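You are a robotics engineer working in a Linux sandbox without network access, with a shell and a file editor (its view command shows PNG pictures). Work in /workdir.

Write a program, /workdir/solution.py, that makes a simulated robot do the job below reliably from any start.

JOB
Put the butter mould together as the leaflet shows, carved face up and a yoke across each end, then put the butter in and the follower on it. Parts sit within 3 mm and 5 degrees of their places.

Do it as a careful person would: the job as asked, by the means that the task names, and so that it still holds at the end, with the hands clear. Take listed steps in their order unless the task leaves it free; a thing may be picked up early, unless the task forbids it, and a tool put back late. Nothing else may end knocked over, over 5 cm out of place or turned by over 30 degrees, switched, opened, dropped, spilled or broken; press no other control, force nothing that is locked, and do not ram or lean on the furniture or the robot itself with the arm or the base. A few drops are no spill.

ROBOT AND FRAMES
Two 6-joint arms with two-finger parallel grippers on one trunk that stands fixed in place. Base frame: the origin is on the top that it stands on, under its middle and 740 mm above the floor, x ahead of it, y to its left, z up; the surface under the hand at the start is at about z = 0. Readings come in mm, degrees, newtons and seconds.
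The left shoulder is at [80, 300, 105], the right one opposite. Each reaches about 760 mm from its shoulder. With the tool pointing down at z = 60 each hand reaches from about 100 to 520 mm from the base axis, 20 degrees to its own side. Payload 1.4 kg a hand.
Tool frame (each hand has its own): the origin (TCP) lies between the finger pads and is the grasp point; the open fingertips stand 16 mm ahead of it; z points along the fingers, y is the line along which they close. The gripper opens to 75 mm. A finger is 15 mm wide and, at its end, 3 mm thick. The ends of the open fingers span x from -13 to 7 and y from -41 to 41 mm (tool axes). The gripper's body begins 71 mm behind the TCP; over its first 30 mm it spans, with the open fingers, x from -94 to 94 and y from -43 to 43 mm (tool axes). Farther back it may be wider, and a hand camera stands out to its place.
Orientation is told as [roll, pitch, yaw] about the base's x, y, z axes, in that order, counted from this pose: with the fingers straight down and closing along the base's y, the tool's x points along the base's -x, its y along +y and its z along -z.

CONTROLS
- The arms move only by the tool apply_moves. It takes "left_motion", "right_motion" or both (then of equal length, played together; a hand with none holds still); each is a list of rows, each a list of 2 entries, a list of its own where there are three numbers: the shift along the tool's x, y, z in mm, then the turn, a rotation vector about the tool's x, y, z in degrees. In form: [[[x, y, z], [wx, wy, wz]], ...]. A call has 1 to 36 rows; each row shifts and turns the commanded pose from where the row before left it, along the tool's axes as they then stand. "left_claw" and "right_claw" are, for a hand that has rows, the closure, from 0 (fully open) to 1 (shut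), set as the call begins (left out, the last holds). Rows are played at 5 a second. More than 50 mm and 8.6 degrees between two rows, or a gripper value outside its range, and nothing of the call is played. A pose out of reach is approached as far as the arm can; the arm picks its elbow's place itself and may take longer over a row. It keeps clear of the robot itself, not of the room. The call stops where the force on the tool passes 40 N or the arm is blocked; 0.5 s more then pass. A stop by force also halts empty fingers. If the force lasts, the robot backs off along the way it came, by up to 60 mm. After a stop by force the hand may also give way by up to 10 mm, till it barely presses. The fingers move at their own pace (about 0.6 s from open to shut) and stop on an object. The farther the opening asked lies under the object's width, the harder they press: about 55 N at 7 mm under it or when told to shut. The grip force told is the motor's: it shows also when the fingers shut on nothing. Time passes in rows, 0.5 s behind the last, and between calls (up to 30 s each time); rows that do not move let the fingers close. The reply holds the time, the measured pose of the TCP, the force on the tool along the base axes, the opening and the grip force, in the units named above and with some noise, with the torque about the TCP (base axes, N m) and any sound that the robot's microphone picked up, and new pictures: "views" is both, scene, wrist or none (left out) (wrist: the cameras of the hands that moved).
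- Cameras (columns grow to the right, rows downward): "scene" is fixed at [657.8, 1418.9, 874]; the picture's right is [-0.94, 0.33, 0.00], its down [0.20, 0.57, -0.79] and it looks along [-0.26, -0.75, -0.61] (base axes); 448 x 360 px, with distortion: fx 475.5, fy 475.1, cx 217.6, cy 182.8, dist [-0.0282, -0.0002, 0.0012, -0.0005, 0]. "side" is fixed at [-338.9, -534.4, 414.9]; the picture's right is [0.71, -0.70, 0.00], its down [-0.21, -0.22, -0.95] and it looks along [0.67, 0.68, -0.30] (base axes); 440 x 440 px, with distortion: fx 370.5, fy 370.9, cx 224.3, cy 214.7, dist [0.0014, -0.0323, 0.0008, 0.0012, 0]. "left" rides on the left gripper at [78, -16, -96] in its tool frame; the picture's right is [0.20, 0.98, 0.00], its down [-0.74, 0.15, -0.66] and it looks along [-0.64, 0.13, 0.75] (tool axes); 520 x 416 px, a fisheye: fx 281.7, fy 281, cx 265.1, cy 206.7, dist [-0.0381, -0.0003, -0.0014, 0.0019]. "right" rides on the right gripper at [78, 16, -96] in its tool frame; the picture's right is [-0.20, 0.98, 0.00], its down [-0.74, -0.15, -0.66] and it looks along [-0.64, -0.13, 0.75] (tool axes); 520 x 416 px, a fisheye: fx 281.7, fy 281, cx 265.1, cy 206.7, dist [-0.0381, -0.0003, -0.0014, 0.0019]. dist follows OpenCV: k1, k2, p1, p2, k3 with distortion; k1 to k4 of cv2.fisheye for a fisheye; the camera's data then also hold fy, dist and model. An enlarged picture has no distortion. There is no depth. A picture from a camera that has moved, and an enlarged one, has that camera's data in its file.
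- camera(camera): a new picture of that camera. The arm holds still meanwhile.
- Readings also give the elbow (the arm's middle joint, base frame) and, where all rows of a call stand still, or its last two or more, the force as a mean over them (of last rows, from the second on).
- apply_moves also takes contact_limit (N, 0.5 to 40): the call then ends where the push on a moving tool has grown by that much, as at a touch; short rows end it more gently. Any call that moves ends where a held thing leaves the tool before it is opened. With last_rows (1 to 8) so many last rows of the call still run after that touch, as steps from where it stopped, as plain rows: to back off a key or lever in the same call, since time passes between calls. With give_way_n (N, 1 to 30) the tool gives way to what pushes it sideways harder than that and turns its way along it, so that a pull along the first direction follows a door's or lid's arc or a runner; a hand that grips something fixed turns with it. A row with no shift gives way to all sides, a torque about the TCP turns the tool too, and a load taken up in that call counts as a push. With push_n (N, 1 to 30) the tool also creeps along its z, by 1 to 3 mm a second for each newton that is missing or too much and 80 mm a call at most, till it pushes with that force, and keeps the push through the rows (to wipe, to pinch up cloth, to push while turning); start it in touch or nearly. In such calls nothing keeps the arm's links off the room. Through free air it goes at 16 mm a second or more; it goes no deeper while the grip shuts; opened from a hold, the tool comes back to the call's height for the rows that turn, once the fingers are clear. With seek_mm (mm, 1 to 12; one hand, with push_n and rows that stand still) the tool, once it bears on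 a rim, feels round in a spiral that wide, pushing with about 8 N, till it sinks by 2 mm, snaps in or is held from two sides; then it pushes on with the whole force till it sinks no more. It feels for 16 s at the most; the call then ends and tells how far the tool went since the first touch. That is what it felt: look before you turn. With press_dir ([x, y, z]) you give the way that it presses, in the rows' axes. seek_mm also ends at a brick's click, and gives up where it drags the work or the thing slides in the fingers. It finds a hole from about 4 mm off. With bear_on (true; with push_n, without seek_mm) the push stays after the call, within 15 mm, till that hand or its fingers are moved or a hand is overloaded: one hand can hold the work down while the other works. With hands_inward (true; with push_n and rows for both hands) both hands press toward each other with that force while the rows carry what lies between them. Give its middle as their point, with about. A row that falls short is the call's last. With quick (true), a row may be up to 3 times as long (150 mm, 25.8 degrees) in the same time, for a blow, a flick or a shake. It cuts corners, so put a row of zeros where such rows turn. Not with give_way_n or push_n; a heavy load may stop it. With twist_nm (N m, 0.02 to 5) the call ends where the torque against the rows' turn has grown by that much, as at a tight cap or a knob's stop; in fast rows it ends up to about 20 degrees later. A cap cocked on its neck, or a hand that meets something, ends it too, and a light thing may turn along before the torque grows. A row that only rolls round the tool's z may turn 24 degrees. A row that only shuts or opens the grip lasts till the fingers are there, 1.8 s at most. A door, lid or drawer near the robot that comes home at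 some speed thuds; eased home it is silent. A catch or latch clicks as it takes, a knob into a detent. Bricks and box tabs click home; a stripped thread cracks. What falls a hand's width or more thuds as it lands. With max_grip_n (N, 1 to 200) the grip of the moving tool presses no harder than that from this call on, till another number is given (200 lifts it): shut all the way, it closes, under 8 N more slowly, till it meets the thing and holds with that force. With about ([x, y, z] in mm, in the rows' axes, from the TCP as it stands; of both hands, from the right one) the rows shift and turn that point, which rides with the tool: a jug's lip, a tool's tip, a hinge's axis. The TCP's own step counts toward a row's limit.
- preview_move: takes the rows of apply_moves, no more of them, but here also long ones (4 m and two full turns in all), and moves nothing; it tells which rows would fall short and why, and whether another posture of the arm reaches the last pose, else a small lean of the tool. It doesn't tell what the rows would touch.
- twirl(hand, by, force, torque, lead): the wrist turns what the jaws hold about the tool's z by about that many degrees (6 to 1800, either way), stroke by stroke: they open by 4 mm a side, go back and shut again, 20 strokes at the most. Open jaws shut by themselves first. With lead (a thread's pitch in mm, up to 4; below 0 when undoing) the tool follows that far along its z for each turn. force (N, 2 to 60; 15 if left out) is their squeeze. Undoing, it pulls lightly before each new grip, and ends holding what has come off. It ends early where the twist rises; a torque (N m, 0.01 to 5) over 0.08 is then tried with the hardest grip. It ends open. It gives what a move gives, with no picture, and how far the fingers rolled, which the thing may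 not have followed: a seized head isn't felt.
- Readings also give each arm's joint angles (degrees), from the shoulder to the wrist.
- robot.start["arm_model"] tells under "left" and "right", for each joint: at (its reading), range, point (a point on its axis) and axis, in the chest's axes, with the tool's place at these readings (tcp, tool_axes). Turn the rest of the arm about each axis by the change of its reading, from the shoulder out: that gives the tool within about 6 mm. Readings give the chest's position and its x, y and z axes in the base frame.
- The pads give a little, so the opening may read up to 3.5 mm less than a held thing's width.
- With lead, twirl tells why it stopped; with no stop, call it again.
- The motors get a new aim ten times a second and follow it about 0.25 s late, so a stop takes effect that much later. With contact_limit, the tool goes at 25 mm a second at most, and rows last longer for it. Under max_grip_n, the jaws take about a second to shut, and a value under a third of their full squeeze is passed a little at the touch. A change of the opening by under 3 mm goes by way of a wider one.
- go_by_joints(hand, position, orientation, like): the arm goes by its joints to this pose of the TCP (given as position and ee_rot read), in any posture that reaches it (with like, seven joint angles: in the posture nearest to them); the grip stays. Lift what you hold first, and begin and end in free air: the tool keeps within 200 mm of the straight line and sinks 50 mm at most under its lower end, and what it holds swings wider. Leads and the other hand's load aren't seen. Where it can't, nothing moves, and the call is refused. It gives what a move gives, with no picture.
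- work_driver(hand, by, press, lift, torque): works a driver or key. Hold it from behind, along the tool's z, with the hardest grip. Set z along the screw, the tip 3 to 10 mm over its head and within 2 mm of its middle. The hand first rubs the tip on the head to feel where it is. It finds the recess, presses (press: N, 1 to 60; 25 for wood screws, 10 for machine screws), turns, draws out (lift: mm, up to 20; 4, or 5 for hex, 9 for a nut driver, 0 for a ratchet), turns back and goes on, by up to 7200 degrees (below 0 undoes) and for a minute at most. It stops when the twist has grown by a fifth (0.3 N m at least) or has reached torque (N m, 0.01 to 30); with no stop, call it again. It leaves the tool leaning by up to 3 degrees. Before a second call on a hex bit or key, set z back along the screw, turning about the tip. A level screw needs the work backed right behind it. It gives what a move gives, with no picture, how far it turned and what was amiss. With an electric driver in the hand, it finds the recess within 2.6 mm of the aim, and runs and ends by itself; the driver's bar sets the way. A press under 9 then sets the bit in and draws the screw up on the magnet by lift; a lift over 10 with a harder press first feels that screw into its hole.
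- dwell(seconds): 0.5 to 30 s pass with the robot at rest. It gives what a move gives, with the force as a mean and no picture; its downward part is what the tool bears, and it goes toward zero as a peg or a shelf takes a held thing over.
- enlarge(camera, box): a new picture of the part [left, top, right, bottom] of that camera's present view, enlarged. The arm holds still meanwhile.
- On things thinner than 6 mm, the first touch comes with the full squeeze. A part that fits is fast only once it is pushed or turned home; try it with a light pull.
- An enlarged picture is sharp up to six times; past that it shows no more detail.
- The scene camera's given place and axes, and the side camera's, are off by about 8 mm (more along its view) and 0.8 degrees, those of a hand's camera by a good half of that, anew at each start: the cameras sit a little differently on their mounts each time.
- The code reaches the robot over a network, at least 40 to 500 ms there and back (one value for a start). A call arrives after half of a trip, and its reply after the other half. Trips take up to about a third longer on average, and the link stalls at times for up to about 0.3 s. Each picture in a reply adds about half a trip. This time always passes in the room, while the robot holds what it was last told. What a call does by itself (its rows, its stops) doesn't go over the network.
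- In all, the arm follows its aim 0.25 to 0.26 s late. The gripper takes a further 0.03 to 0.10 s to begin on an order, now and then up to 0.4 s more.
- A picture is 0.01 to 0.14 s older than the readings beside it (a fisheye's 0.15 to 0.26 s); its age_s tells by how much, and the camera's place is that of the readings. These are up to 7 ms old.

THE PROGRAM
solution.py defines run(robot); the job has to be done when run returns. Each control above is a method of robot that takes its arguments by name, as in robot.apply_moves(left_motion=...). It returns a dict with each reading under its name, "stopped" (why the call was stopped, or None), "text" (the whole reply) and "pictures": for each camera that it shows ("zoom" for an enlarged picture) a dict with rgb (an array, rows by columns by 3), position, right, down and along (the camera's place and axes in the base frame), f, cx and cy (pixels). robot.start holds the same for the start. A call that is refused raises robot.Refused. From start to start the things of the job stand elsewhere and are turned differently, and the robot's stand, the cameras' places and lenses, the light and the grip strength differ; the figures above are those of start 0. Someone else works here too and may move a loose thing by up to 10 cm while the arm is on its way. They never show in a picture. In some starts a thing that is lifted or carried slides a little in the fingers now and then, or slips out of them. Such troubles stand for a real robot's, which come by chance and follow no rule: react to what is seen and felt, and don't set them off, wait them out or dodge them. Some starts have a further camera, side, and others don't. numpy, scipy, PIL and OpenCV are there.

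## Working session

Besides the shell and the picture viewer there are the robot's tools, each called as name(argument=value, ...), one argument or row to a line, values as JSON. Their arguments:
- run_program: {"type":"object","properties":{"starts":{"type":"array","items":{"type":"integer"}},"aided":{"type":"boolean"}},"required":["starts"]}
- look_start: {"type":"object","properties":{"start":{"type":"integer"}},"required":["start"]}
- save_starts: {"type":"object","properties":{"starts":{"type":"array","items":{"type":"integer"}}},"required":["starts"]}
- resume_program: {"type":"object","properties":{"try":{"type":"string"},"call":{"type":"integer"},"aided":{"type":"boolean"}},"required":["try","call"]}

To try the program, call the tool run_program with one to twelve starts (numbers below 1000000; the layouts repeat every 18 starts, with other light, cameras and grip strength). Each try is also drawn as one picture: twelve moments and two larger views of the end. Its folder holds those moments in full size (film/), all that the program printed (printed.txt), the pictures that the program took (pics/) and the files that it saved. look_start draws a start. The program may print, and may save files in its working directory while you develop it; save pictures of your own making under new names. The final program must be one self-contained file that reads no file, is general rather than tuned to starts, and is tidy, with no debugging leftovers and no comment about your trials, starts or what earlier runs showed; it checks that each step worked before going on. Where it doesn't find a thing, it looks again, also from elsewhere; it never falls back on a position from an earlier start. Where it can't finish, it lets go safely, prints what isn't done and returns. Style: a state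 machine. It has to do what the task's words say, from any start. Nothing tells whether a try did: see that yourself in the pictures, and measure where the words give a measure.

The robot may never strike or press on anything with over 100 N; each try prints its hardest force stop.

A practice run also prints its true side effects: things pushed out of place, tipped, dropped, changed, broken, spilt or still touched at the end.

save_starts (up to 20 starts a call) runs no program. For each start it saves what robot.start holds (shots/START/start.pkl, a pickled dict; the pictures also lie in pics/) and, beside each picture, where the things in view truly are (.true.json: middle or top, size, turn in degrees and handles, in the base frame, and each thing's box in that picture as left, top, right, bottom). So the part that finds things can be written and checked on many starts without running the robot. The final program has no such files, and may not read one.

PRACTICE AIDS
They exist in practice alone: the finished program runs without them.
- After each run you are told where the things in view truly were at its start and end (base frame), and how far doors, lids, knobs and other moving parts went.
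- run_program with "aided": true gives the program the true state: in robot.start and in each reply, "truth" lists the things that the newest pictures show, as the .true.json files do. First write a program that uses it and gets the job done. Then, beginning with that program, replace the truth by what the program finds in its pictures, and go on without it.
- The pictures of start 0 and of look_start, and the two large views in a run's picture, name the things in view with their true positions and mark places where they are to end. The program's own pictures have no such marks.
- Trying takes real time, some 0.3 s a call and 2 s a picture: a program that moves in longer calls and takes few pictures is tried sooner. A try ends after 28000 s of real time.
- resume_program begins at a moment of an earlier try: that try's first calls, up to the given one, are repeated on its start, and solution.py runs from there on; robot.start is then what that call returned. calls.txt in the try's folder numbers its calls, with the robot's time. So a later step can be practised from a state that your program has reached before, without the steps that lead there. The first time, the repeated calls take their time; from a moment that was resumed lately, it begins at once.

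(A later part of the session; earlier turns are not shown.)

run_program(
  starts=[400,401,402,403,404,405,406,407,408,409,410,411],
)

```text
start 400: the program ran to its end; ended at 883 s after 492 calls; force stops 0; side effects: none; picture: runs/025_start400/film.png
truly, at the start (base frame, mm): mould base middle [250.0, 319.0, 11.0], turned 119.0 degrees; carved print block middle [279.0, 751.0, 10.0], turned -35.0 degrees; side board middle [439.0, 551.0, 42.0], turned -104.0 degrees; end board middle [281.0, 40.0, 44.0], turned -75.0 degrees; dark yoke middle [379.0, 23.0, 16.0], turned 45.0 degrees; side board middle [377.0, 567.0, 42.0], turned 76.0 degrees; end board middle [266.0, 98.0, 44.0], turned -75.0 degrees; dark yoke middle [453.0, 212.0, 16.0], turned -82.0 degrees; block of cold butter middle [198.0, -92.0, 28.0], turned -124.0 degrees; follower with a knob middle [30.0, 452.0, 21.0], turned -137.0 degrees; leaflet middle [630.0, 263.0, 133.0], turned -87.0 degrees; end board holder middle [273.0, 69.0, 11.0], turned -75.0 degrees; side board holder middle [408.0, 559.0, 11.0], turned -104.0 degrees; chives jar middle [683.0, -235.0, 55.0], turned -102.0 degrees; dairy salt jar middle [695.0, -335.0, 55.0], turned -82.0 degrees; marble slab middle [179.0, -52.0, 5.0], turned -94.0 degrees
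truly, at the end (base frame, mm): mould base middle [242.0, 321.0, 11.0], turned 119.0 degrees; carved print block middle [242.0, 320.0, 25.0], turned -61.0 degrees; side board middle [215.0, 306.0, 45.0], turned 119.0 degrees; end board middle [216.0, 368.0, 58.0], turned -62.0 degrees; dark yoke middle [278.0, 255.0, 72.0], turned 119.0 degrees; side board middle [270.0, 335.0, 45.0], turned -61.0 degrees; end board middle [268.0, 272.0, 58.0], turned -61.0 degrees; dark yoke middle [207.0, 385.0, 72.0], turned -61.0 degrees; block of cold butter middle [243.0, 321.0, 52.0], turned -62.0 degrees; follower with a knob middle [242.0, 319.0, 91.0], turned 119.0 degrees; side board holder middle [409.0, 559.0, 11.0], turned -104.0 degrees
insert: the side board is not in its seat yet
insert: the end board has missed a dado and pushes the side boards apart
carry: the left arm was stopped: stopped in row 13 (left hand): the held thing left the tool; the commanded pose is now the measured one
inspect: the yoke does not sit in its place
The mould is together, with the butter and the follower in it.
real 1651 s cpu 108 s calls 493 pics 116

start 401: the program ran to its end; ended at 634 s after 436 calls; force stops 0; side effects: none; picture: runs/025_start401/film.png
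truly, at the start (base frame, mm): mould base middle [339.0, -177.0, 11.0], turned -92.0 degrees; carved print block middle [221.0, 171.0, 10.0], turned 37.0 degrees; side board middle [406.0, 107.0, 42.0], turned -85.0 degrees; end board middle [163.0, -275.0, 44.0], turned -123.0 degrees; dark yoke middle [521.0, -405.0, 16.0], turned -50.0 degrees; side board middle [343.0, 101.0, 42.0], turned 95.0 degrees; end board middle [195.0, -225.0, 44.0], turned -123.0 degrees; dark yoke middle [470.0, -105.0, 16.0], turned -24.0 degrees; block of cold butter middle [146.0, -493.0, 28.0], turned 105.0 degrees; follower with a knob middle [158.0, -28.0, 21.0], turned 145.0 degrees; side board holder middle [375.0, 104.0, 11.0], turned -85.0 degrees; end board holder middle [179.0, -250.0, 11.0], turned -123.0 degrees; marble slab middle [196.0, -524.0, 5.0], turned -116.0 degrees; leaflet middle [672.0, -37.0, 133.0], turned -96.0 degrees
truly, at the end (base frame, mm): mould base middle [338.0, -178.0, 11.0], turned -92.0 degrees; carved print block middle [338.0, -178.0, 25.0], turned 88.0 degrees; side board middle [369.0, -180.0, 45.0], turned -92.0 degrees; end board middle [341.0, -123.0, 58.0], turned -92.0 degrees; dark yoke middle [335.0, -253.0, 72.0], turned -92.0 degrees; side board middle [307.0, -177.0, 45.0], turned 88.0 degrees; end board middle [336.0, -233.0, 58.0], turned -92.0 degrees; dark yoke middle [341.0, -105.0, 72.0], turned -92.0 degrees; block of cold butter middle [339.0, -180.0, 52.0], turned -92.0 degrees; follower with a knob middle [337.0, -177.0, 91.0], turned 88.0 degrees; marble slab middle [196.0, -524.0, 5.0], turned -116.0 degrees; end board holder middle [179.0, -250.0, 11.0], turned -123.0 degrees
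grip: the right arm was stopped: stopped in row 4 (right hand): the held thing left the tool; the commanded pose is now the measured one
choose: there is no way to take the end board to its place
insert: the butter is not in its seat yet
The mould is together, with the butter and the follower in it.
real 1131 s cpu 94 s calls 437 pics 89

start 402: the program ran to its end; ended at 633 s after 359 calls; force stops 0; side effects: none; picture: runs/025_start402/film.png
truly, at the start (base frame, mm): mould base middle [263.0, 137.0, 11.0], turned 75.0 degrees; carved print block middle [300.0, 341.0, 10.0], turned -122.0 degrees; side board middle [492.0, 395.0, 42.0], turned -102.0 degrees; end board middle [275.0, -93.0, 44.0], turned -99.0 degrees; dark yoke middle [426.0, -67.0, 16.0], turned 90.0 degrees; side board middle [430.0, 408.0, 42.0], turned 78.0 degrees; end board middle [285.0, -33.0, 44.0], turned -99.0 degrees; dark yoke middle [463.0, 151.0, 16.0], turned -159.0 degrees; block of cold butter middle [158.0, -91.0, 18.0], turned -169.0 degrees; follower with a knob middle [133.0, 478.0, 21.0], turned -80.0 degrees; side board holder middle [461.0, 401.0, 11.0], turned -102.0 degrees; marble slab middle [315.0, -195.0, 5.0], turned -90.0 degrees; end board holder middle [280.0, -63.0, 11.0], turned -99.0 degrees; leaflet middle [650.0, 106.0, 133.0], turned -91.0 degrees; chives jar middle [733.0, -385.0, 55.0], turned -102.0 degrees; dairy salt jar middle [745.0, -485.0, 55.0], turned -82.0 degrees
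truly, at the end (base frame, mm): mould base middle [263.0, 136.0, 11.0], turned 76.0 degrees; carved print block middle [262.0, 136.0, 25.0], turned 76.0 degrees; side board middle [232.0, 144.0, 45.0], turned 76.0 degrees; end board middle [249.0, 83.0, 58.0], turned -104.0 degrees; dark yoke middle [281.0, 209.0, 72.0], turned 76.0 degrees; side board middle [293.0, 129.0, 45.0], turned -104.0 degrees; end board middle [276.0, 190.0, 58.0], turned -104.0 degrees; dark yoke middle [245.0, 65.0, 72.0], turned -104.0 degrees; block of cold butter middle [264.0, 135.0, 52.0], turned -104.0 degrees; follower with a knob middle [261.0, 136.0, 91.0], turned 76.0 degrees; side board holder middle [467.0, 401.0, 11.0], turned -103.0 degrees
insert: the yoke is not in its seat yet
inspect: the yoke does not sit in its place
The mould is together, with the butter and the follower in it.
real 1128 s cpu 77 s calls 360 pics 92

start 403: the program ran to its end; ended at 584 s after 373 calls; force stops 0; side effects: none; picture: runs/025_start403/film.png
truly, at the start (base frame, mm): mould base middle [303.0, 178.0, 11.0], turned 164.0 degrees; carved print block middle [266.0, 432.0, 10.0], turned 140.0 degrees; side board middle [482.0, 452.0, 42.0], turned -69.0 degrees; end board middle [378.0, -73.0, 44.0], turned -70.0 degrees; dark yoke middle [462.0, -8.0, 16.0], turned 22.0 degrees; side board middle [422.0, 428.0, 42.0], turned 111.0 degrees; end board middle [357.0, -16.0, 44.0], turned -70.0 degrees; dark yoke middle [459.0, 147.0, 16.0], turned 5.0 degrees; block of cold butter middle [268.0, -186.0, 27.0], turned -66.0 degrees; follower with a knob middle [83.0, 431.0, 21.0], turned -180.0 degrees; side board holder middle [452.0, 440.0, 11.0],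 turned -69.0 degrees; marble slab middle [214.0, -232.0, 5.0], turned -89.0 degrees; end board holder middle [367.0, -44.0, 11.0], turned -70.0 degrees; leaflet middle [668.0, 106.0, 133.0], turned -100.0 degrees; chives jar middle [733.0, -385.0, 55.0], turned -102.0 degrees; dairy salt jar middle [745.0, -485.0, 55.0], turned -82.0 degrees
truly, at the end (base frame, mm): mould base middle [303.0, 178.0, 11.0], turned 164.0 degrees; carved print block middle [304.0, 179.0, 25.0], turned 164.0 degrees; side board middle [295.0, 148.0, 45.0], turned 164.0 degrees; end board middle [250.0, 193.0, 58.0], turned -16.0 degrees; dark yoke middle [232.0, 198.0, 72.0], turned -16.0 degrees; side board middle [312.0, 208.0, 45.0], turned -16.0 degrees; end board middle [356.0, 164.0, 58.0], turned 164.0 degrees; dark yoke middle [374.0, 158.0, 72.0], turned -16.0 degrees; follower with a knob middle [304.0, 177.0, 91.0], turned -16.0 degrees; side board holder middle [453.0, 441.0, 11.0], turned -69.0 degrees; marble slab middle [214.0, -232.0, 5.0], turned -89.0 degrees
The mould is together, with the butter and the follower in it.
real 1065 s cpu 67 s calls 374 pics 82

start 404: the program ran to its end; ended at 792 s after 323 calls; force stops 0; side effects: none; picture: runs/025_start404/film.png
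truly, at the start (base frame, mm): mould base middle [282.0, 4.0, 11.0], turned -74.0 degrees; carved print block middle [156.0, 183.0, 10.0], turned -179.0 degrees; side board middle [372.0, 260.0, 42.0], turned -90.0 degrees; end board middle [257.0, -244.0, 44.0], turned -77.0 degrees; dark yoke middle [446.0, -188.0, 16.0], turned -16.0 degrees; side board middle [308.0, 260.0, 42.0], turned 90.0 degrees; end board middle [243.0, -185.0, 44.0], turned -77.0 degrees; dark yoke middle [435.0, -28.0, 16.0], turned 26.0 degrees; block of cold butter middle [379.0, -265.0, 18.0], turned 84.0 degrees; follower with a knob middle [463.0, 229.0, 21.0], turned 12.0 degrees; side board holder middle [340.0, 260.0, 11.0], turned -90.0 degrees; marble slab middle [265.0, -345.0, 5.0], turned -90.0 degrees; end board holder middle [250.0, -215.0, 11.0], turned -77.0 degrees; leaflet middle [599.0, -36.0, 133.0], turned -91.0 degrees; chives jar middle [683.0, -535.0, 55.0], turned -102.0 degrees
truly, at the end (base frame, mm): mould base middle [282.0, 4.0, 11.0], turned -74.0 degrees; carved print block middle [282.0, 3.0, 25.0], turned 106.0 degrees; side board middle [251.0, -4.0, 45.0], turned 106.0 degrees; end board middle [297.0, -49.0, 58.0], turned -74.0 degrees; dark yoke middle [301.0, -67.0, 72.0], turned -74.0 degrees; side board middle [312.0, 13.0, 45.0], turned -74.0 degrees; end board middle [267.0, 57.0, 58.0], turned -74.0 degrees; dark yoke middle [261.0, 75.0, 72.0], turned 106.0 degrees; block of cold butter middle [282.0, 4.0, 52.0], turned 105.0 degrees; follower with a knob middle [281.0, 3.0, 91.0], turned -75.0 degrees; marble slab middle [265.0, -345.0, 5.0], turned -90.0 degrees; side board holder middle [341.0, 260.0, 11.0], turned -90.0 degrees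; end board holder middle [250.0, -215.0, 11.0], turned -77.0 degrees
carry: the side board has slid in the hand
insert: the butter is not in its seat yet
The mould is together, with the butter and the follower in it.
real 1301 s cpu 78 s calls 324 pics 83

start 405: the program ran to its end; ended at 620 s after 374 calls; force stops 0; side effects: none; picture: runs/025_start405/film.png
truly, at the start (base frame, mm): mould base middle [341.0, -61.0, 11.0], turned 149.0 degrees; carved print block middle [119.0, -116.0, 10.0], turned 85.0 degrees; side board middle [449.0, 237.0, 42.0], turned -80.0 degrees; end board middle [237.0, -277.0, 44.0], turned -90.0 degrees; dark yoke middle [403.0, -303.0, 16.0], turned 64.0 degrees; side board middle [386.0, 226.0, 42.0], turned 100.0 degrees; end board middle [237.0, -217.0, 44.0], turned -90.0 degrees; dark yoke middle [334.0, -233.0, 16.0], turned -90.0 degrees; block of cold butter middle [238.0, -461.0, 24.0], turned -123.0 degrees; follower with a knob middle [53.0, 120.0, 21.0], turned -83.0 degrees; side board holder middle [418.0, 231.0, 11.0], turned -80.0 degrees; end board holder middle [237.0, -247.0, 11.0], turned -90.0 degrees; marble slab middle [201.0, -396.0, 5.0], turned -77.0 degrees; leaflet middle [622.0, 73.0, 133.0], turned -83.0 degrees; chives jar middle [683.0, -585.0, 55.0], turned -102.0 degrees
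truly, at the end (base frame, mm): mould base middle [354.0, -68.0, 11.0], turned 149.0 degrees; carved print block middle [354.0, -68.0, 25.0], turned 149.0 degrees; side board middle [369.0, -41.0, 45.0], turned -31.0 degrees; end board middle [306.0, -39.0, 58.0], turned -31.0 degrees; dark yoke middle [290.0, -31.0, 72.0], turned 150.0 degrees; side board middle [338.0, -95.0, 45.0], turned 149.0 degrees; end board middle [401.0, -96.0, 58.0], turned -30.0 degrees; dark yoke middle [417.0, -106.0, 72.0], turned -30.0 degrees; block of cold butter middle [356.0, -68.0, 52.0], turned 149.0 degrees; follower with a knob middle [355.0, -68.0, 91.0], turned -30.0 degrees; marble slab middle [201.0, -396.0, 5.0], turned -77.0 degrees; end board holder middle [237.0, -247.0, 11.0], turned -90.0 degrees
insert: the side board did not go in
The mould is together, with the butter and the follower in it.
real 1072 s cpu 72 s calls 375 pics 81

start 406: the program ran to its end; ended at 687 s after 340 calls; force stops 0; side effects: none; picture: runs/025_start406/film.png
truly, at the start (base frame, mm): mould base middle [298.0, 138.0, 11.0], turned -90.0 degrees; carved print block middle [263.0, 332.0, 10.0], turned -9.0 degrees; side board middle [447.0, 356.0, 42.0], turned -96.0 degrees; end board middle [265.0, -87.0, 44.0], turned -84.0 degrees; dark yoke middle [478.0, -125.0, 16.0], turned 48.0 degrees; side board middle [383.0, 363.0, 42.0], turned 84.0 degrees; end board middle [259.0, -27.0, 44.0], turned -84.0 degrees; dark yoke middle [448.0, 5.0, 16.0], turned 95.0 degrees; block of cold butter middle [208.0, -254.0, 18.0], turned 117.0 degrees; follower with a knob middle [328.0, 608.0, 21.0], turned 154.0 degrees; side board holder middle [415.0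, 360.0, 11.0], turned -96.0 degrees; marble slab middle [315.0, -195.0, 5.0], turned -90.0 degrees; end board holder middle [262.0, -57.0, 11.0], turned -84.0 degrees; leaflet middle [655.0, 80.0, 133.0], turned -90.0 degrees; chives jar middle [733.0, -385.0, 55.0], turned -102.0 degrees
truly, at the end (base frame, mm): mould base middle [297.0, 142.0, 11.0], turned -90.0 degrees; carved print block middle [297.0, 141.0, 25.0], turned -90.0 degrees; side board middle [328.0, 142.0, 45.0], turned -90.0 degrees; end board middle [297.0, 87.0, 58.0], turned -90.0 degrees; dark yoke middle [298.0, 68.0, 72.0], turned 90.0 degrees; side board middle [266.0, 142.0, 45.0], turned 90.0 degrees; end board middle [297.0, 197.0, 58.0], turned -90.0 degrees; dark yoke middle [297.0, 216.0, 72.0], turned 90.0 degrees; block of cold butter middle [297.0, 143.0, 52.0], turned -90.0 degrees; follower with a knob middle [297.0, 142.0, 91.0], turned 90.0 degrees; side board holder middle [415.0, 360.0, 11.0], turned -96.0 degrees
insert: the side board did not go in
insert: the side board did not go in
The mould is together, with the butter and the follower in it.
real 1181 s cpu 70 s calls 341 pics 84

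start 407: the program ran to its end; ended at 791 s after 522 calls; force stops 0; side effects: none; picture: runs/025_start407/film.png
truly, at the start (base frame, mm): mould base middle [167.0, 42.0, 11.0], turned -73.0 degrees; carved print block middle [467.0, -105.0, 10.0], turned -78.0 degrees; side board middle [386.0, 190.0, 42.0], turned -75.0 degrees; end board middle [332.0, -221.0, 44.0], turned -118.0 degrees; dark yoke middle [399.0, -385.0, 16.0], turned 148.0 degrees; side board middle [324.0, 174.0, 42.0], turned 105.0 degrees; end board middle [360.0, -169.0, 44.0], turned -118.0 degrees; dark yoke middle [268.0, -277.0, 16.0], turned -170.0 degrees; block of cold butter middle [136.0, -465.0, 25.0], turned -152.0 degrees; follower with a knob middle [507.0, 255.0, 21.0], turned -69.0 degrees; end board holder middle [346.0, -195.0, 11.0], turned -118.0 degrees; side board holder middle [355.0, 182.0, 11.0], turned -75.0 degrees; marble slab middle [214.0, -406.0, 5.0], turned -81.0 degrees; leaflet middle [682.0, -151.0, 133.0], turned -86.0 degrees
truly, at the end (base frame, mm): mould base middle [167.0, 41.0, 11.0], turned -73.0 degrees; carved print block middle [167.0, 41.0, 25.0], turned 107.0 degrees; side board middle [196.0, 50.0, 45.0], turned -73.0 degrees; end board middle [151.0, 94.0, 58.0], turned -73.0 degrees; dark yoke middle [188.0, -30.0, 72.0], turned 107.0 degrees; side board middle [137.0, 32.0, 45.0], turned 107.0 degrees; end board middle [182.0, -12.0, 58.0], turned -73.0 degrees; dark yoke middle [145.0, 112.0, 72.0], turned -73.0 degrees; block of cold butter middle [166.0, 42.0, 52.0], turned 107.0 degrees; follower with a knob middle [165.0, 41.0, 91.0], turned -73.0 degrees; marble slab middle [214.0, -406.0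, 5.0], turned -81.0 degrees
insert: the side board did not go in
insert: the end board is not in its seat yet
insert: the end board is not in its seat yet
insert: the end board is not in its seat yet
The mould is together, with the butter and the follower in it.
real 1494 s cpu 85 s calls 523 pics 97

start 408: the program ran to its end; ended at 1170 s after 320 calls; force stops 0; side effects: none; picture: runs/025_start408/film.png
truly, at the start (base frame, mm): mould base middle [392.0, 58.0, 11.0], turned -4.0 degrees; carved print block middle [274.0, 210.0, 10.0], turned -106.0 degrees; side board middle [467.0, 291.0, 42.0], turned -63.0 degrees; end board middle [209.0, -152.0, 44.0], turned -82.0 degrees; dark yoke middle [412.0, -206.0, 16.0], turned -11.0 degrees; side board middle [410.0, 262.0, 42.0], turned 117.0 degrees; end board middle [200.0, -92.0, 44.0], turned -82.0 degrees; dark yoke middle [453.0, -86.0, 16.0], turned -162.0 degrees; block of cold butter middle [349.0, -211.0, 18.0], turned -97.0 degrees; follower with a knob middle [200.0, 371.0, 21.0], turned -7.0 degrees; side board holder middle [439.0, 276.0, 11.0], turned -63.0 degrees; marble slab middle [315.0, -345.0, 5.0], turned -90.0 degrees; end board holder middle [204.0, -122.0, 11.0], turned -82.0 degrees; leaflet middle [670.0, 29.0, 133.0], turned -87.0 degrees; chives jar middle [733.0, -535.0, 55.0], turned -102.0 degrees
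truly, at the end (base frame, mm): mould base middle [392.0, 60.0, 11.0], turned -3.0 degrees; carved print block middle [391.0, 60.0, 25.0], turned -3.0 degrees; side board middle [394.0, 91.0, 45.0], turned -3.0 degrees; end board middle [294.0, 60.0, 27.0], turned 170.0 degrees; dark yoke middle [412.0, -206.0, 16.0], turned -11.0 degrees; side board middle [387.0, -31.0, 18.0], turned 177.0 degrees; end board middle [447.0, 53.0, 58.0], turned 178.0 degrees; dark yoke middle [362.0, -100.0, 7.0], turned -54.0 degrees; block of cold butter middle [349.0, -211.0, 18.0], turned -97.0 degrees; follower with a knob middle [200.0, 371.0, 21.0], turned -7.0 degrees; marble slab middle [315.0, -345.0, 5.0], turned -90.0 degrees; side board holder middle [439.0, 277.0, 11.0], turned -64.0 degrees
carry: the yoke has slid in the hand
inspect: the yoke does not sit in its place
inspect: the yoke does not sit in its place
insert: the yoke has slid in the hand
choose: the base has not been found
Not in place: follower, butter, yoke, yoke
real 1967 s cpu 460 s calls 321 pics 128

start 409: the program ran to its end; ended at 798 s after 353 calls; force stops 0; side effects: none; picture: runs/025_start409/film.png
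truly, at the start (base frame, mm): mould base middle [267.0, 140.0, 11.0], turned -163.0 degrees; carved print block middle [70.0, 527.0, 10.0], turned 78.0 degrees; side board middle [473.0, 413.0, 42.0], turned -112.0 degrees; end board middle [246.0, -76.0, 44.0], turned -82.0 degrees; dark yoke middle [499.0, -113.0, 16.0], turned -59.0 degrees; side board middle [414.0, 437.0, 42.0], turned 68.0 degrees; end board middle [238.0, -16.0, 44.0], turned -82.0 degrees; dark yoke middle [489.0, 61.0, 16.0], turned -147.0 degrees; block of cold butter middle [452.0, -219.0, 18.0], turned -70.0 degrees; follower with a knob middle [168.0, 410.0, 21.0], turned -80.0 degrees; marble slab middle [315.0, -195.0, 5.0], turned -90.0 degrees; side board holder middle [444.0, 425.0, 11.0], turned -112.0 degrees; leaflet middle [671.0, 168.0, 133.0], turned -87.0 degrees; end board holder middle [242.0, -46.0, 11.0], turned -82.0 degrees; chives jar middle [733.0, -385.0, 55.0], turned -102.0 degrees; dairy salt jar middle [745.0, -485.0, 55.0], turned -82.0 degrees
truly, at the end (base frame, mm): mould base middle [272.0, 136.0, 11.0], turned -161.0 degrees; carved print block middle [272.0, 136.0, 25.0], turned 19.0 degrees; side board middle [283.0, 106.0, 45.0], turned -161.0 degrees; end board middle [325.0, 154.0, 58.0], turned -161.0 degrees; dark yoke middle [203.0, 113.0, 72.0], turned 19.0 degrees; side board middle [263.0, 166.0, 45.0], turned 19.0 degrees; end board middle [221.0, 119.0, 58.0], turned -161.0 degrees; dark yoke middle [342.0, 159.0, 72.0], turned -161.0 degrees; block of cold butter middle [274.0, 136.0, 52.0], turned 18.0 degrees; follower with a knob middle [273.0, 137.0, 91.0], turned -161.0 degrees; side board holder middle [444.0, 425.0, 11.0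], turned -112.0 degrees
insert: the side board did not go in
insert: the end board is not in its seat yet
The mould is together, with the butter and the follower in it.
real 1420 s cpu 74 s calls 354 pics 86

start 410: the program ran to its end; ended at 882 s after 380 calls; force stops 0; side effects: none; picture: runs/025_start410/film.png
truly, at the start (base frame, mm): mould base middle [302.0, 39.0, 11.0], turned -89.0 degrees; carved print block middle [216.0, 217.0, 10.0], turned 28.0 degrees; side board middle [384.0, 266.0, 42.0], turned -98.0 degrees; end board middle [300.0, -193.0, 44.0], turned -75.0 degrees; dark yoke middle [395.0, -26.0, 16.0], turned 3.0 degrees; side board middle [321.0, 275.0, 42.0], turned 82.0 degrees; end board middle [284.0, -135.0, 44.0], turned -75.0 degrees; dark yoke middle [453.0, -139.0, 16.0], turned 160.0 degrees; block of cold butter middle [367.0, -374.0, 25.0], turned -96.0 degrees; follower with a knob middle [233.0, 426.0, 21.0], turned -161.0 degrees; side board holder middle [353.0, 271.0, 11.0], turned -98.0 degrees; marble slab middle [304.0, -315.0, 5.0], turned -124.0 degrees; end board holder middle [292.0, -164.0, 11.0], turned -75.0 degrees; leaflet middle [676.0, -24.0, 133.0], turned -81.0 degrees; chives jar middle [733.0, -485.0, 55.0], turned -102.0 degrees
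truly, at the end (base frame, mm): mould base middle [303.0, 46.0, 11.0], turned -89.0 degrees; carved print block middle [303.0, 47.0, 25.0], turned -89.0 degrees; side board middle [271.0, 46.0, 45.0], turned 91.0 degrees; end board middle [301.0, 102.0, 58.0], turned -89.0 degrees; dark yoke middle [301.0, 121.0, 72.0], turned 91.0 degrees; side board middle [334.0, 47.0, 45.0], turned -89.0 degrees; end board middle [303.0, -8.0, 58.0], turned -89.0 degrees; dark yoke middle [303.0, -27.0, 72.0], turned 91.0 degrees; block of cold butter middle [303.0, 48.0, 52.0], turned 91.0 degrees; follower with a knob middle [301.0, 46.0, 91.0], turned 91.0 degrees; marble slab middle [304.0, -315.0, 5.0], turned -124.0 degrees; side board holder middle [353.0, 271.0, 11.0], turned -98.0 degrees
insert: the butter is not in its seat yet
insert: the butter is not in its seat yet
insert: the butter is not in its seat yet
The mould is together, with the butter and the follower in it.
real 1538 s cpu 96 s calls 381 pics 100

start 411: the program ran to its end; ended at 799 s after 364 calls; force stops 0; side effects: none; picture: runs/025_start411/film.png
truly, at the start (base frame, mm): mould base middle [342.0, -37.0, 11.0], turned -92.0 degrees; carved print block middle [474.0, 70.0, 10.0], turned -97.0 degrees; side board middle [403.0, 240.0, 42.0], turned -87.0 degrees; end board middle [257.0, -261.0, 44.0], turned -107.0 degrees; dark yoke middle [427.0, -229.0, 16.0], turned 67.0 degrees; side board middle [339.0, 237.0, 42.0], turned 93.0 degrees; end board middle [275.0, -203.0, 44.0], turned -107.0 degrees; dark yoke middle [219.0, -77.0, 16.0], turned 7.0 degrees; block of cold butter middle [175.0, -388.0, 24.0], turned 126.0 degrees; follower with a knob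 middle [141.0, 85.0, 21.0], turned 89.0 degrees; side board holder middle [371.0, 238.0, 11.0], turned -87.0 degrees; end board holder middle [266.0, -232.0, 11.0], turned -107.0 degrees; marble slab middle [258.0, -433.0, 5.0], turned -109.0 degrees; leaflet middle [673.0, 8.0, 133.0], turned -92.0 degrees; chives jar middle [733.0, -585.0, 55.0], turned -102.0 degrees
truly, at the end (base frame, mm): mould base middle [342.0, -24.0, 11.0], turned -92.0 degrees; carved print block middle [342.0, -24.0, 25.0], turned -92.0 degrees; side board middle [373.0, -26.0, 45.0], turned -92.0 degrees; end board middle [340.0, -80.0, 58.0], turned -92.0 degrees; dark yoke middle [339.0, -99.0, 72.0], turned 88.0 degrees; side board middle [311.0, -24.0, 45.0], turned 88.0 degrees; end board middle [343.0, 30.0, 58.0], turned -92.0 degrees; dark yoke middle [344.0, 50.0, 72.0], turned 88.0 degrees; block of cold butter middle [342.0, -25.0, 52.0], turned -92.0 degrees; follower with a knob middle [341.0, -23.0, 91.0], turned 88.0 degrees; marble slab middle [258.0, -433.0, 5.0], turned -109.0 degrees; end board holder middle [266.0, -231.0, 11.0], turned -107.0 degrees; side board holder middle [372.0, 238.0, 11.0], turned -87.0 degrees
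insert: the end board did not go in
insert: the end board has slid in the hand
insert: the end board has slid in the hand
carry: the end board has slid in the hand
carry: the end board has slid in the hand
carry: the end board has slid in the hand
carry: the end board has slid in the hand
carry: the end board has slid in the hand
The mould is together, with the butter and the follower in it.
real 1455 s cpu 102 s calls 365 pics 101
```

```bash
cd /workdir; grep -n "INSERT yoke" runs/025_start408/trace.txt | head; awk '/== CARRY yoke/{f=1} f' runs/025_start408/trace.txt | cut -c1-145 | head -100
```

```text
272:[188 378s] == INSERT yoke
319:[219 447s] == INSERT yoke
562:[282 998s] == INSERT yoke
[182 351s] == CARRY yoke
[183 354s]   track base True s3.5 q0.74 [-3.  -4.7  5.6  0.5  0.5 -1.1] q0.71 [-3.2 -4.9  6.2  0.7  0.5 -0.9]
[183 354s]   track yoke True s7.8 q0.63 [-2.2  3.8  1.3  3.1 -0.9 -0.6] q0.86 [ 3.7 -0.7  8.7  1.1  0.5  0.3]
[183 354s] !! Setback the yoke has slid in the hand
[183 354s] == RECOVER yoke
[184 357s] == EXAMINE yoke
[186 367s]   track yoke True s0.9 q0.77 [ 1.1 -0.8  1.2 -0.7 -0.1 -0.3] q0.79 [ 1.1 -0.9  1.  -1.6  0.  -0.6]
[186 367s]   EXAMINED True change [ 0.3  0.1 -0.7  0.   0.1 -0. ] dist 351 facing 0.96
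[187 374s] == SEARCH 
[187 374s] == CARRY yoke
[188 378s]   track base True s2.1 q0.80 [-3.9  0.9  0.2  0.3  0.4  0.7]
[188 378s]   track yoke True s0.9 q0.86 [-0.4 -0.2  0.1 -0.2  0.6  0.1]
[188 378s] == INSERT yoke
[189 380s]   track base True s1.1 q0.78 [-0.3  0.5  0.7  0.3  0.2  0.1] q0.74 [-0.4  0.8  0.4  0.4  0.3  0.1]
[189 380s]   track yoke True s0.5 q0.86 [-0.2 -0.1  0.1 -0.1  0.3  0. ]
[190 384s]    settle want [ 3.5 -2.5 31.5] got [ 8.6 -3.6 33.7] [8.9 3.7 0.9] F [-3.   0.8 -1.2]
[191 386s]    glide want [ 3.5 -2.5 19. ] got [ 3.6 -3.4 17.3] [9.  4.  0.5] F [ 3.3 -1.6  0.9]
[192 387s]    glide want [-1.  -1.7 19. ] got [-0.1 -2.9 17.3] [9.1 3.8 0.3] F [ 2.7 -2.2  0.3]
[193 388s]    glide want [-1.6 -1.3 19. ] got [-0.8 -2.5 16.9] [9.1 3.8 0.3] F [ 0.2  0.1 -1.3]
[194 390s]    glide want [-2.7 -1.3 19. ] got [-3.  -0.4 17.1] [8.7 0.1 0.5] F [ 2.2 -0.6  0.7]
[195 392s]    glide want [ 0.  -2.8  4. ] got [ 1.7 -0.4  2.7] [ 8.6 -0.4  0.8] F [-0.3  0.6  1.3]
[196 393s]    glide want [-1.4  0.5  4. ] got [1.1 0.1 2.5] [ 8.9 -0.5  0.7] F [ 2.6 -2.6  0.1]
[197 394s]    glide want [-2.4  2.5  4. ] got [0.5 0.1 2.9] [ 9.6 -0.6  0.4] F [ 2.4 -3.1 -1.4]
[198 395s]    glide want [-2.8  4.2  4. ] got [0.6 0.3 3.2] [ 9.8 -0.6  0.4] F [ 1.6 -3.5 -1.5]
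[199 396s]    glide want [-3.3  5.8  4. ] got [0.4 0.6 4.6] [10.1 -1.   0.4] F [ 2.3 -3.9  1. ]
[200 398s]    glide want [-3.7  7.2  4. ] got [-0.4  1.3  5.6] [ 1.3 -0.7  0.4] F [-1.  -0.3 -1.2]
[201 399s]    glide want [-3.3  7.8  4. ] got [0.3 2.6 4.9] [ 1.1 -0.6  0.6] F [-2.1 -1.8  0.1]
[202 400s]    glide want [-3.3  6.8  2. ] got [-0.   2.1  3.5] [ 1.  -0.6  0.5] F [0.5 0.4 8.4]
[203 401s]    glide want [-1.7  2.9 -2.5] got [0.2 0.5 2.6] [ 0.9 -0.6  0.5] F [-4.2  2.9  7. ]
[204 402s]    glide want [0.2 0.5 2.6] got [0.3 0.2 3.2] [ 1.  -0.6  0.4] F [-2.2  1.7  4.1]
[204 402s]   track base True s1.4 q0.82 [-0.2 -1.   0.8  0.2  0.5  0.2]
[204 402s]   track yoke True s0.3 q0.86 [-0.2 -0.1  0.  -0.1  0.3  0. ]
[204 402s]   HELDFIT yoke m3.5 [-1.7  0.2  2.3  1.1  0.7  0.3]
[204 402s] == RELEASE yoke
[205 404s]    grip (19,) w 19.1 N 0.0
[206 406s]    glide err [0.5 1.4 0.9] [ 0.4 -0.2  0. ] w 19.1
[206 406s] == INSPECT yoke
[207 407s]   track yoke True s4.5 q0.92 [-2.2  4.   2.6  9.8  0.5  1. ]
[208 411s]   track yoke True s0.9 q0.89 [-0.3  0.2 -0.9  1.7 -0.4 -0.4]
[208 411s] sits yoke [-1.7  3.8  2.8 10.   0.2  0.9] m6.2 False
[209 416s]   track yoke True s1.1 q0.87 [ 0.4  0.2 -1.3  0.8 -0.4  0.1]
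[209 416s] sits yoke [-1.7  3.9  2.5 10.3  0.1  0.8] m6.1 False
[210 420s]   track yoke True s3.4 q0.91 [ 0.7  3.7 -0.7  9.  -0.5  0.3]
[211 424s]   track yoke True s2.9 q0.82 [-1.4  0.6  3.1  4.9 -0.3  0.2]
[211 424s] sits yoke [-0.6  1.8  3.5  7.1 -0.1  0.4] m5.0 False
[211 424s] == SEARCH 
[211 424s] == CHOOSE 
[211 424s] sits yoke [-0.6  1.8  3.5  7.1 -0.1  0.4] m5.0 False
[211 424s] plan yoke left x -44 lean 7 seat 1 cost 5.0 [319.8  65.4  60. ]
[211 424s] == CALIBRATE yoke
[211 424s] == APPROACH yoke
[213 435s] == GRIP yoke
[215 441s]    settle err [ 0.4 -0.1 -0.2] [-0.3 -0.3  0.1] w 40.0
[216 442s]    glide err [-0.1 -0.1 -0.1] [ 0.1 -0.1  0.2] w 40.0
[217 444s]    grip (0, 200) w 13.0 N 52.7
[218 445s]    glide want [ 0.3 -0.4 26. ] got [-0.1 -1.  23.4] [ 9.6 -0.4 -0. ] F [-0.  -1.  -3.3]
[218 445s] == CARRY yoke
[219 447s]   track base True s0.9 q0.53 [-0.4  0.8  0.3 -0.2  0.1  0.1] q0.55 [-0.3  0.9  0.4 -0.3  0.1  0.1]
[219 447s]   track yoke True s2.7 q0.72 [-1.5  0.5 -1.4  1.8 -0.3  0.1] q0.71 [-3.3  0.5 -1.   2.1  0.7  0.3]
[219 447s] == INSERT yoke
[220 449s]   track base True s1.2 q0.67 [ 0.5  0.  -0.9 -0.3  0.1  0.1] q0.69 [ 0.6  0.1 -0.8 -0.2  0.1  0.1]
[220 449s]   track yoke True s1.3 q0.92 [-0.4  0.  -0.8 -0.5 -0.  -0.1]
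[221 453s]    settle want [ 3.5 -2.5 31.5] got [ 3.2 -3.1 31.4] [9.2 4.  0.5] F [-1.3 -0.8  0.2]
[222 455s]    glide want [ 3.5 -2.5 19. ] got [ 4.2 -2.1 17.2] [8.8 3.9 0. ] F [-0.1 -0.2  0.9]
[223 456s]    glide want [-1.  -2.5 19. ] got [-2.4 -4.4 19. ] [ 9.3  4.4 -0.1] F [ 1.6  1.1 -1.1]
[224 458s]    glide want [ 0.2 -1.2 19. ] got [-2.9 -3.7 18.5] [ 9.2  4.3 -0.1] F [ 0.1 -0.5  0.4]
[225 459s]    glide want [ 1.8 -0.5 19. ] got [ 0.6 -1.6 17.4] [9.  4.2 0.1] F [-1.5 -2.4 -0.5]
[226 460s]    glide want [-0.5 -1.4 19. ] got [ 0.1 -0.7 17. ] [ 9.1 -0.1 -0.1] F [ 1.5  1.7 -0.7]
[227 462s]    glide want [-0.1 -2.8  4. ] got [ 2.3 -2.1  5.9] [ 9.  -0.6  0.1] F [-1.1  1.9 11.7]
[228 464s]    glide want [-2.   1.4  4. ] got [-0.4 -0.8  6.2] [10.  -0.4 -0.2] F [-0.5 -0.1  6.5]
[229 465s]    glide want [-1.6  3.6  4. ] got [-0.9 -0.6  6.1] [10.4 -0.4 -0.2] F [-1.2 -1.5  6.3]
[230 466s]    glide want [-0.9  5.6  4. ] got [-1.1 -0.4  6.3] [10.9 -0.2 -0.2] F [-0.9 -2.9  4.6]
[231 467s]    glide want [0.  7.4 4. ] got [-0.8  1.9  4.5] [10.7 -0.4 -0.1] F [-1.4 -1.2 -0.9]
[232 469s]    glide want [0.  7.4 4. ] got [-0.8  2.9  3. ] [ 1.4  0.2 -0.5] F [ 0.8  0.6 -0.1]
[233 470s]    glide want [0.7 6.4 4. ] got [-0.7  2.8  3.3] [ 1.2  0.2 -0.5] F [ 0.2 -0.7 -2. ]
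[234 471s]    glide want [1.3 5.6 4. ] got [-0.1  2.6  3.3] [ 1.   0.2 -0.5] F [ 0.8  1.8 -0.1]
[235 472s]    glide want [1.5 3.8 2. ] got [-0.6  1.7  2. ] [ 0.4  0.3 -0.4] F [-0.   0.6 -0.2]
[236 473s]    glide want [ 1.   1.  -2.5] got [ 0.1  1.6 -0.7] [ 0.1  0.3 -0.3] F [ 0.1  0.2 12.8]
[237 474s]    glide want [ 0.1  1.6 -0.7] got [-0.4  1.8 -0.2] [ 0.2  0.4 -0.4] F [-0.3 -0.2  9.3]
[237 474s]   track base True s1.6 q0.74 [-1.2  1.  -1.3 -0.4  0.2  0.1] q0.69 [-1.4  0.8 -1.7 -0.3  0.   0.2]
[237 474s]   track yoke True s1.1 q0.86 [-0.3  0.3 -1.  -0.5  0.5 -0.1]
[237 474s]   HELDFIT yoke m2.0 [ 1.3 -0.9  0.4  0.1 -0.1 -0.5]
[237 474s] == RELEASE yoke
[238 478s]    grip (19,) w 18.7 N 0.1
[239 479s]    glide err [-0.5 -0.7 -0.8] [-0.2 -0.1 -0.2] w 18.7
[239 479s] == INSPECT yoke
[240 480s]   track yoke True s3.3 q0.52 [ 4.  -2.2  2.   0.6  4.5 -3. ] q0.53 [ 3.1 -2.   0.9  0.7  7.5 -2.8]
[241 485s]   track yoke False s0.0 q0.25 [-1.1 -0.8 -2.3  0.5  1.   0. ] q0.32 [-14.6  -0.7   5.9   3.4  -2.3  -6. ]
[242 489s]   track yoke True s4.7 q0.57 [ 1.  -0.5  1.   2.9  0.7  0.5] q0.68 [ 4.3  0.3  6.3  7.4 -6.   0.6]
[242 489s] sits yoke [ 7.4 -2.   5.6  6.3 -1.2 -1.9] m12.4 False
[243 493s]   track yoke True s6.6 q0.51 [-1.  -5.3 -2.4  0.1  4.8 -2.3] q0.63 [-3.1  5.7 -1.5  3.6 11.2  9.1]
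[244 497s]   track yoke True s1.1 q0.54 [ 0.3 -1.3 -1.1  0.1 -1.7 -0.8] q0.57 [ 1.4 -2.  -2.2  0.2 -2.2 -1. ]
[244 497s] sits yoke [-2.4  4.4 -2.2  2.4  8.6  9.3] m16.4 False
[244 497s] == SEARCH 
[244 497s] == CHOOSE 
[244 497s] sits yoke [-2.4  4.4 -2.2  2.4  8.6  9.3] m16.4 False
[244 497s] plan yoke left x -44 lean 14 seat 1 cost 4.7 [322.1  67.8  54.2]
[244 497s] == CALIBRATE yoke
[244 497s] == APPROACH yoke
[245 505s]   track yoke False s0.0 q0.36 [-2.2  3.2 -2.6  2.3  1.9 -2. ] q0.41 [ -2.6 -11.9  -5.9  -0.2   2.6  -1.6]
```

View /workdir/runs/025_start408/film.png

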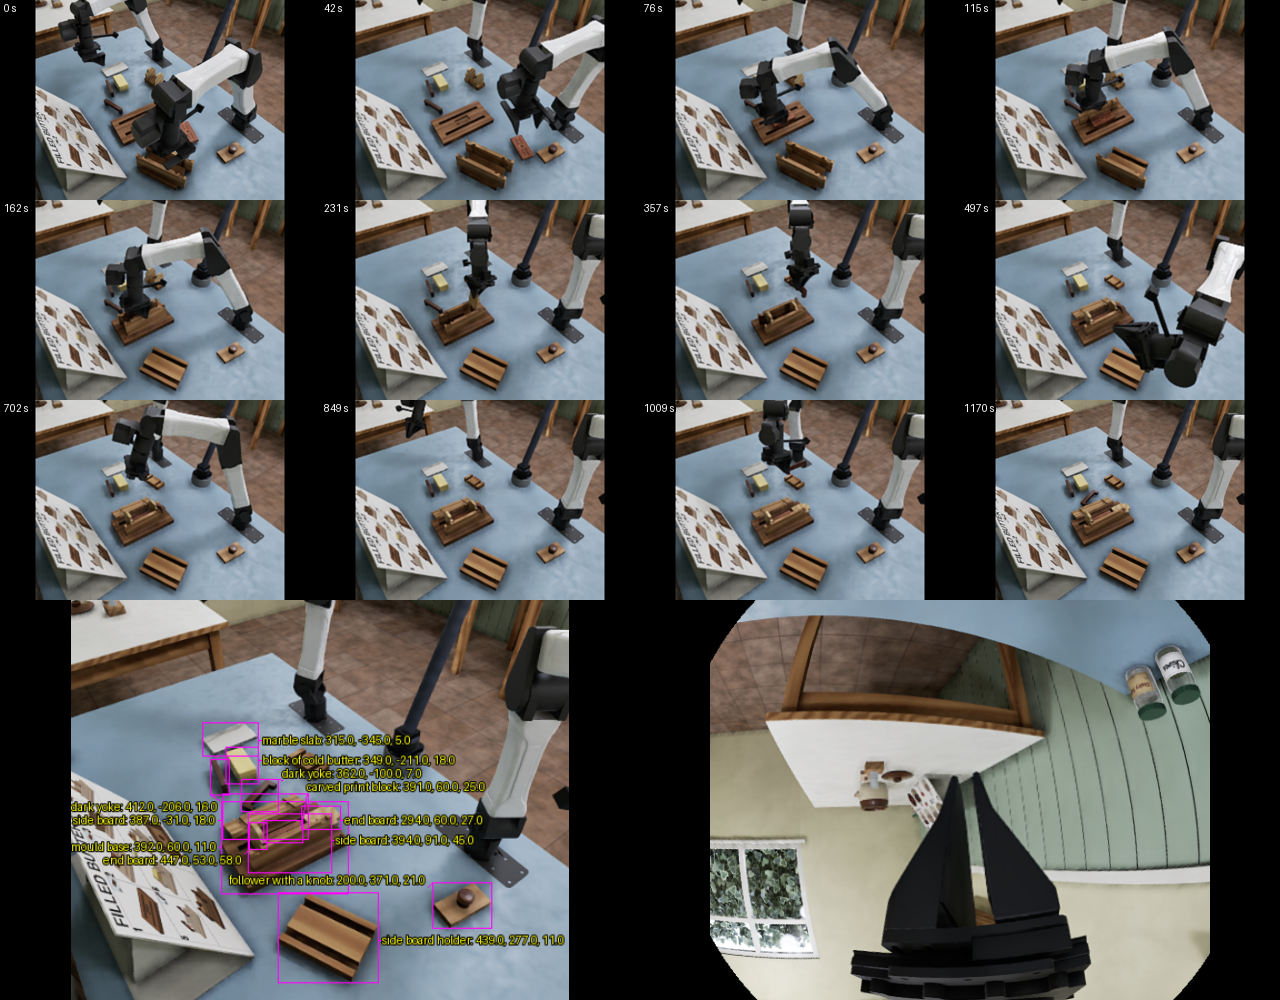

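```bash
cd /workdir; ls runs | tail -15; wc -l src/*.py; grep -n "" runs/025_start408/trace.txt | sed -n 1,5p | cut -c1-200; wc -l runs/025_start408/trace.txt
```

```text
024_start324
024_start325
024_start326
025_start400
025_start401
025_start402
025_start403
025_start404
025_start405
025_start406
025_start407
025_start408
025_start409
025_start410
025_start411
   204 src/a_geometry.py
   151 src/b_things.py
    76 src/c_kinematics.py
   252 src/d_vision.py
   184 src/d_vision2.py
    93 src/e_belief.py
   211 src/f_arm.py
   230 src/g_scene.py
   349 src/h_plan.py
    72 src/i_search.py
   517 src/j_job.py
  2339 total
1:[0 0s]   found side board holder [437.9 276.1  -0. ] -63 tilt 0
2:[0 0s]   found butter [ 347.  -202.3    0.5] -99 tilt 2
3:[0 0s]   found yoke [ 410.6 -203.    -0. ] 77 tilt 0
4:[0 0s]   found yoke [456.7 -83.9  -0. ] -75 tilt 0
5:[0 0s] == SEARCH 
610 runs/025_start408/trace.txt
```

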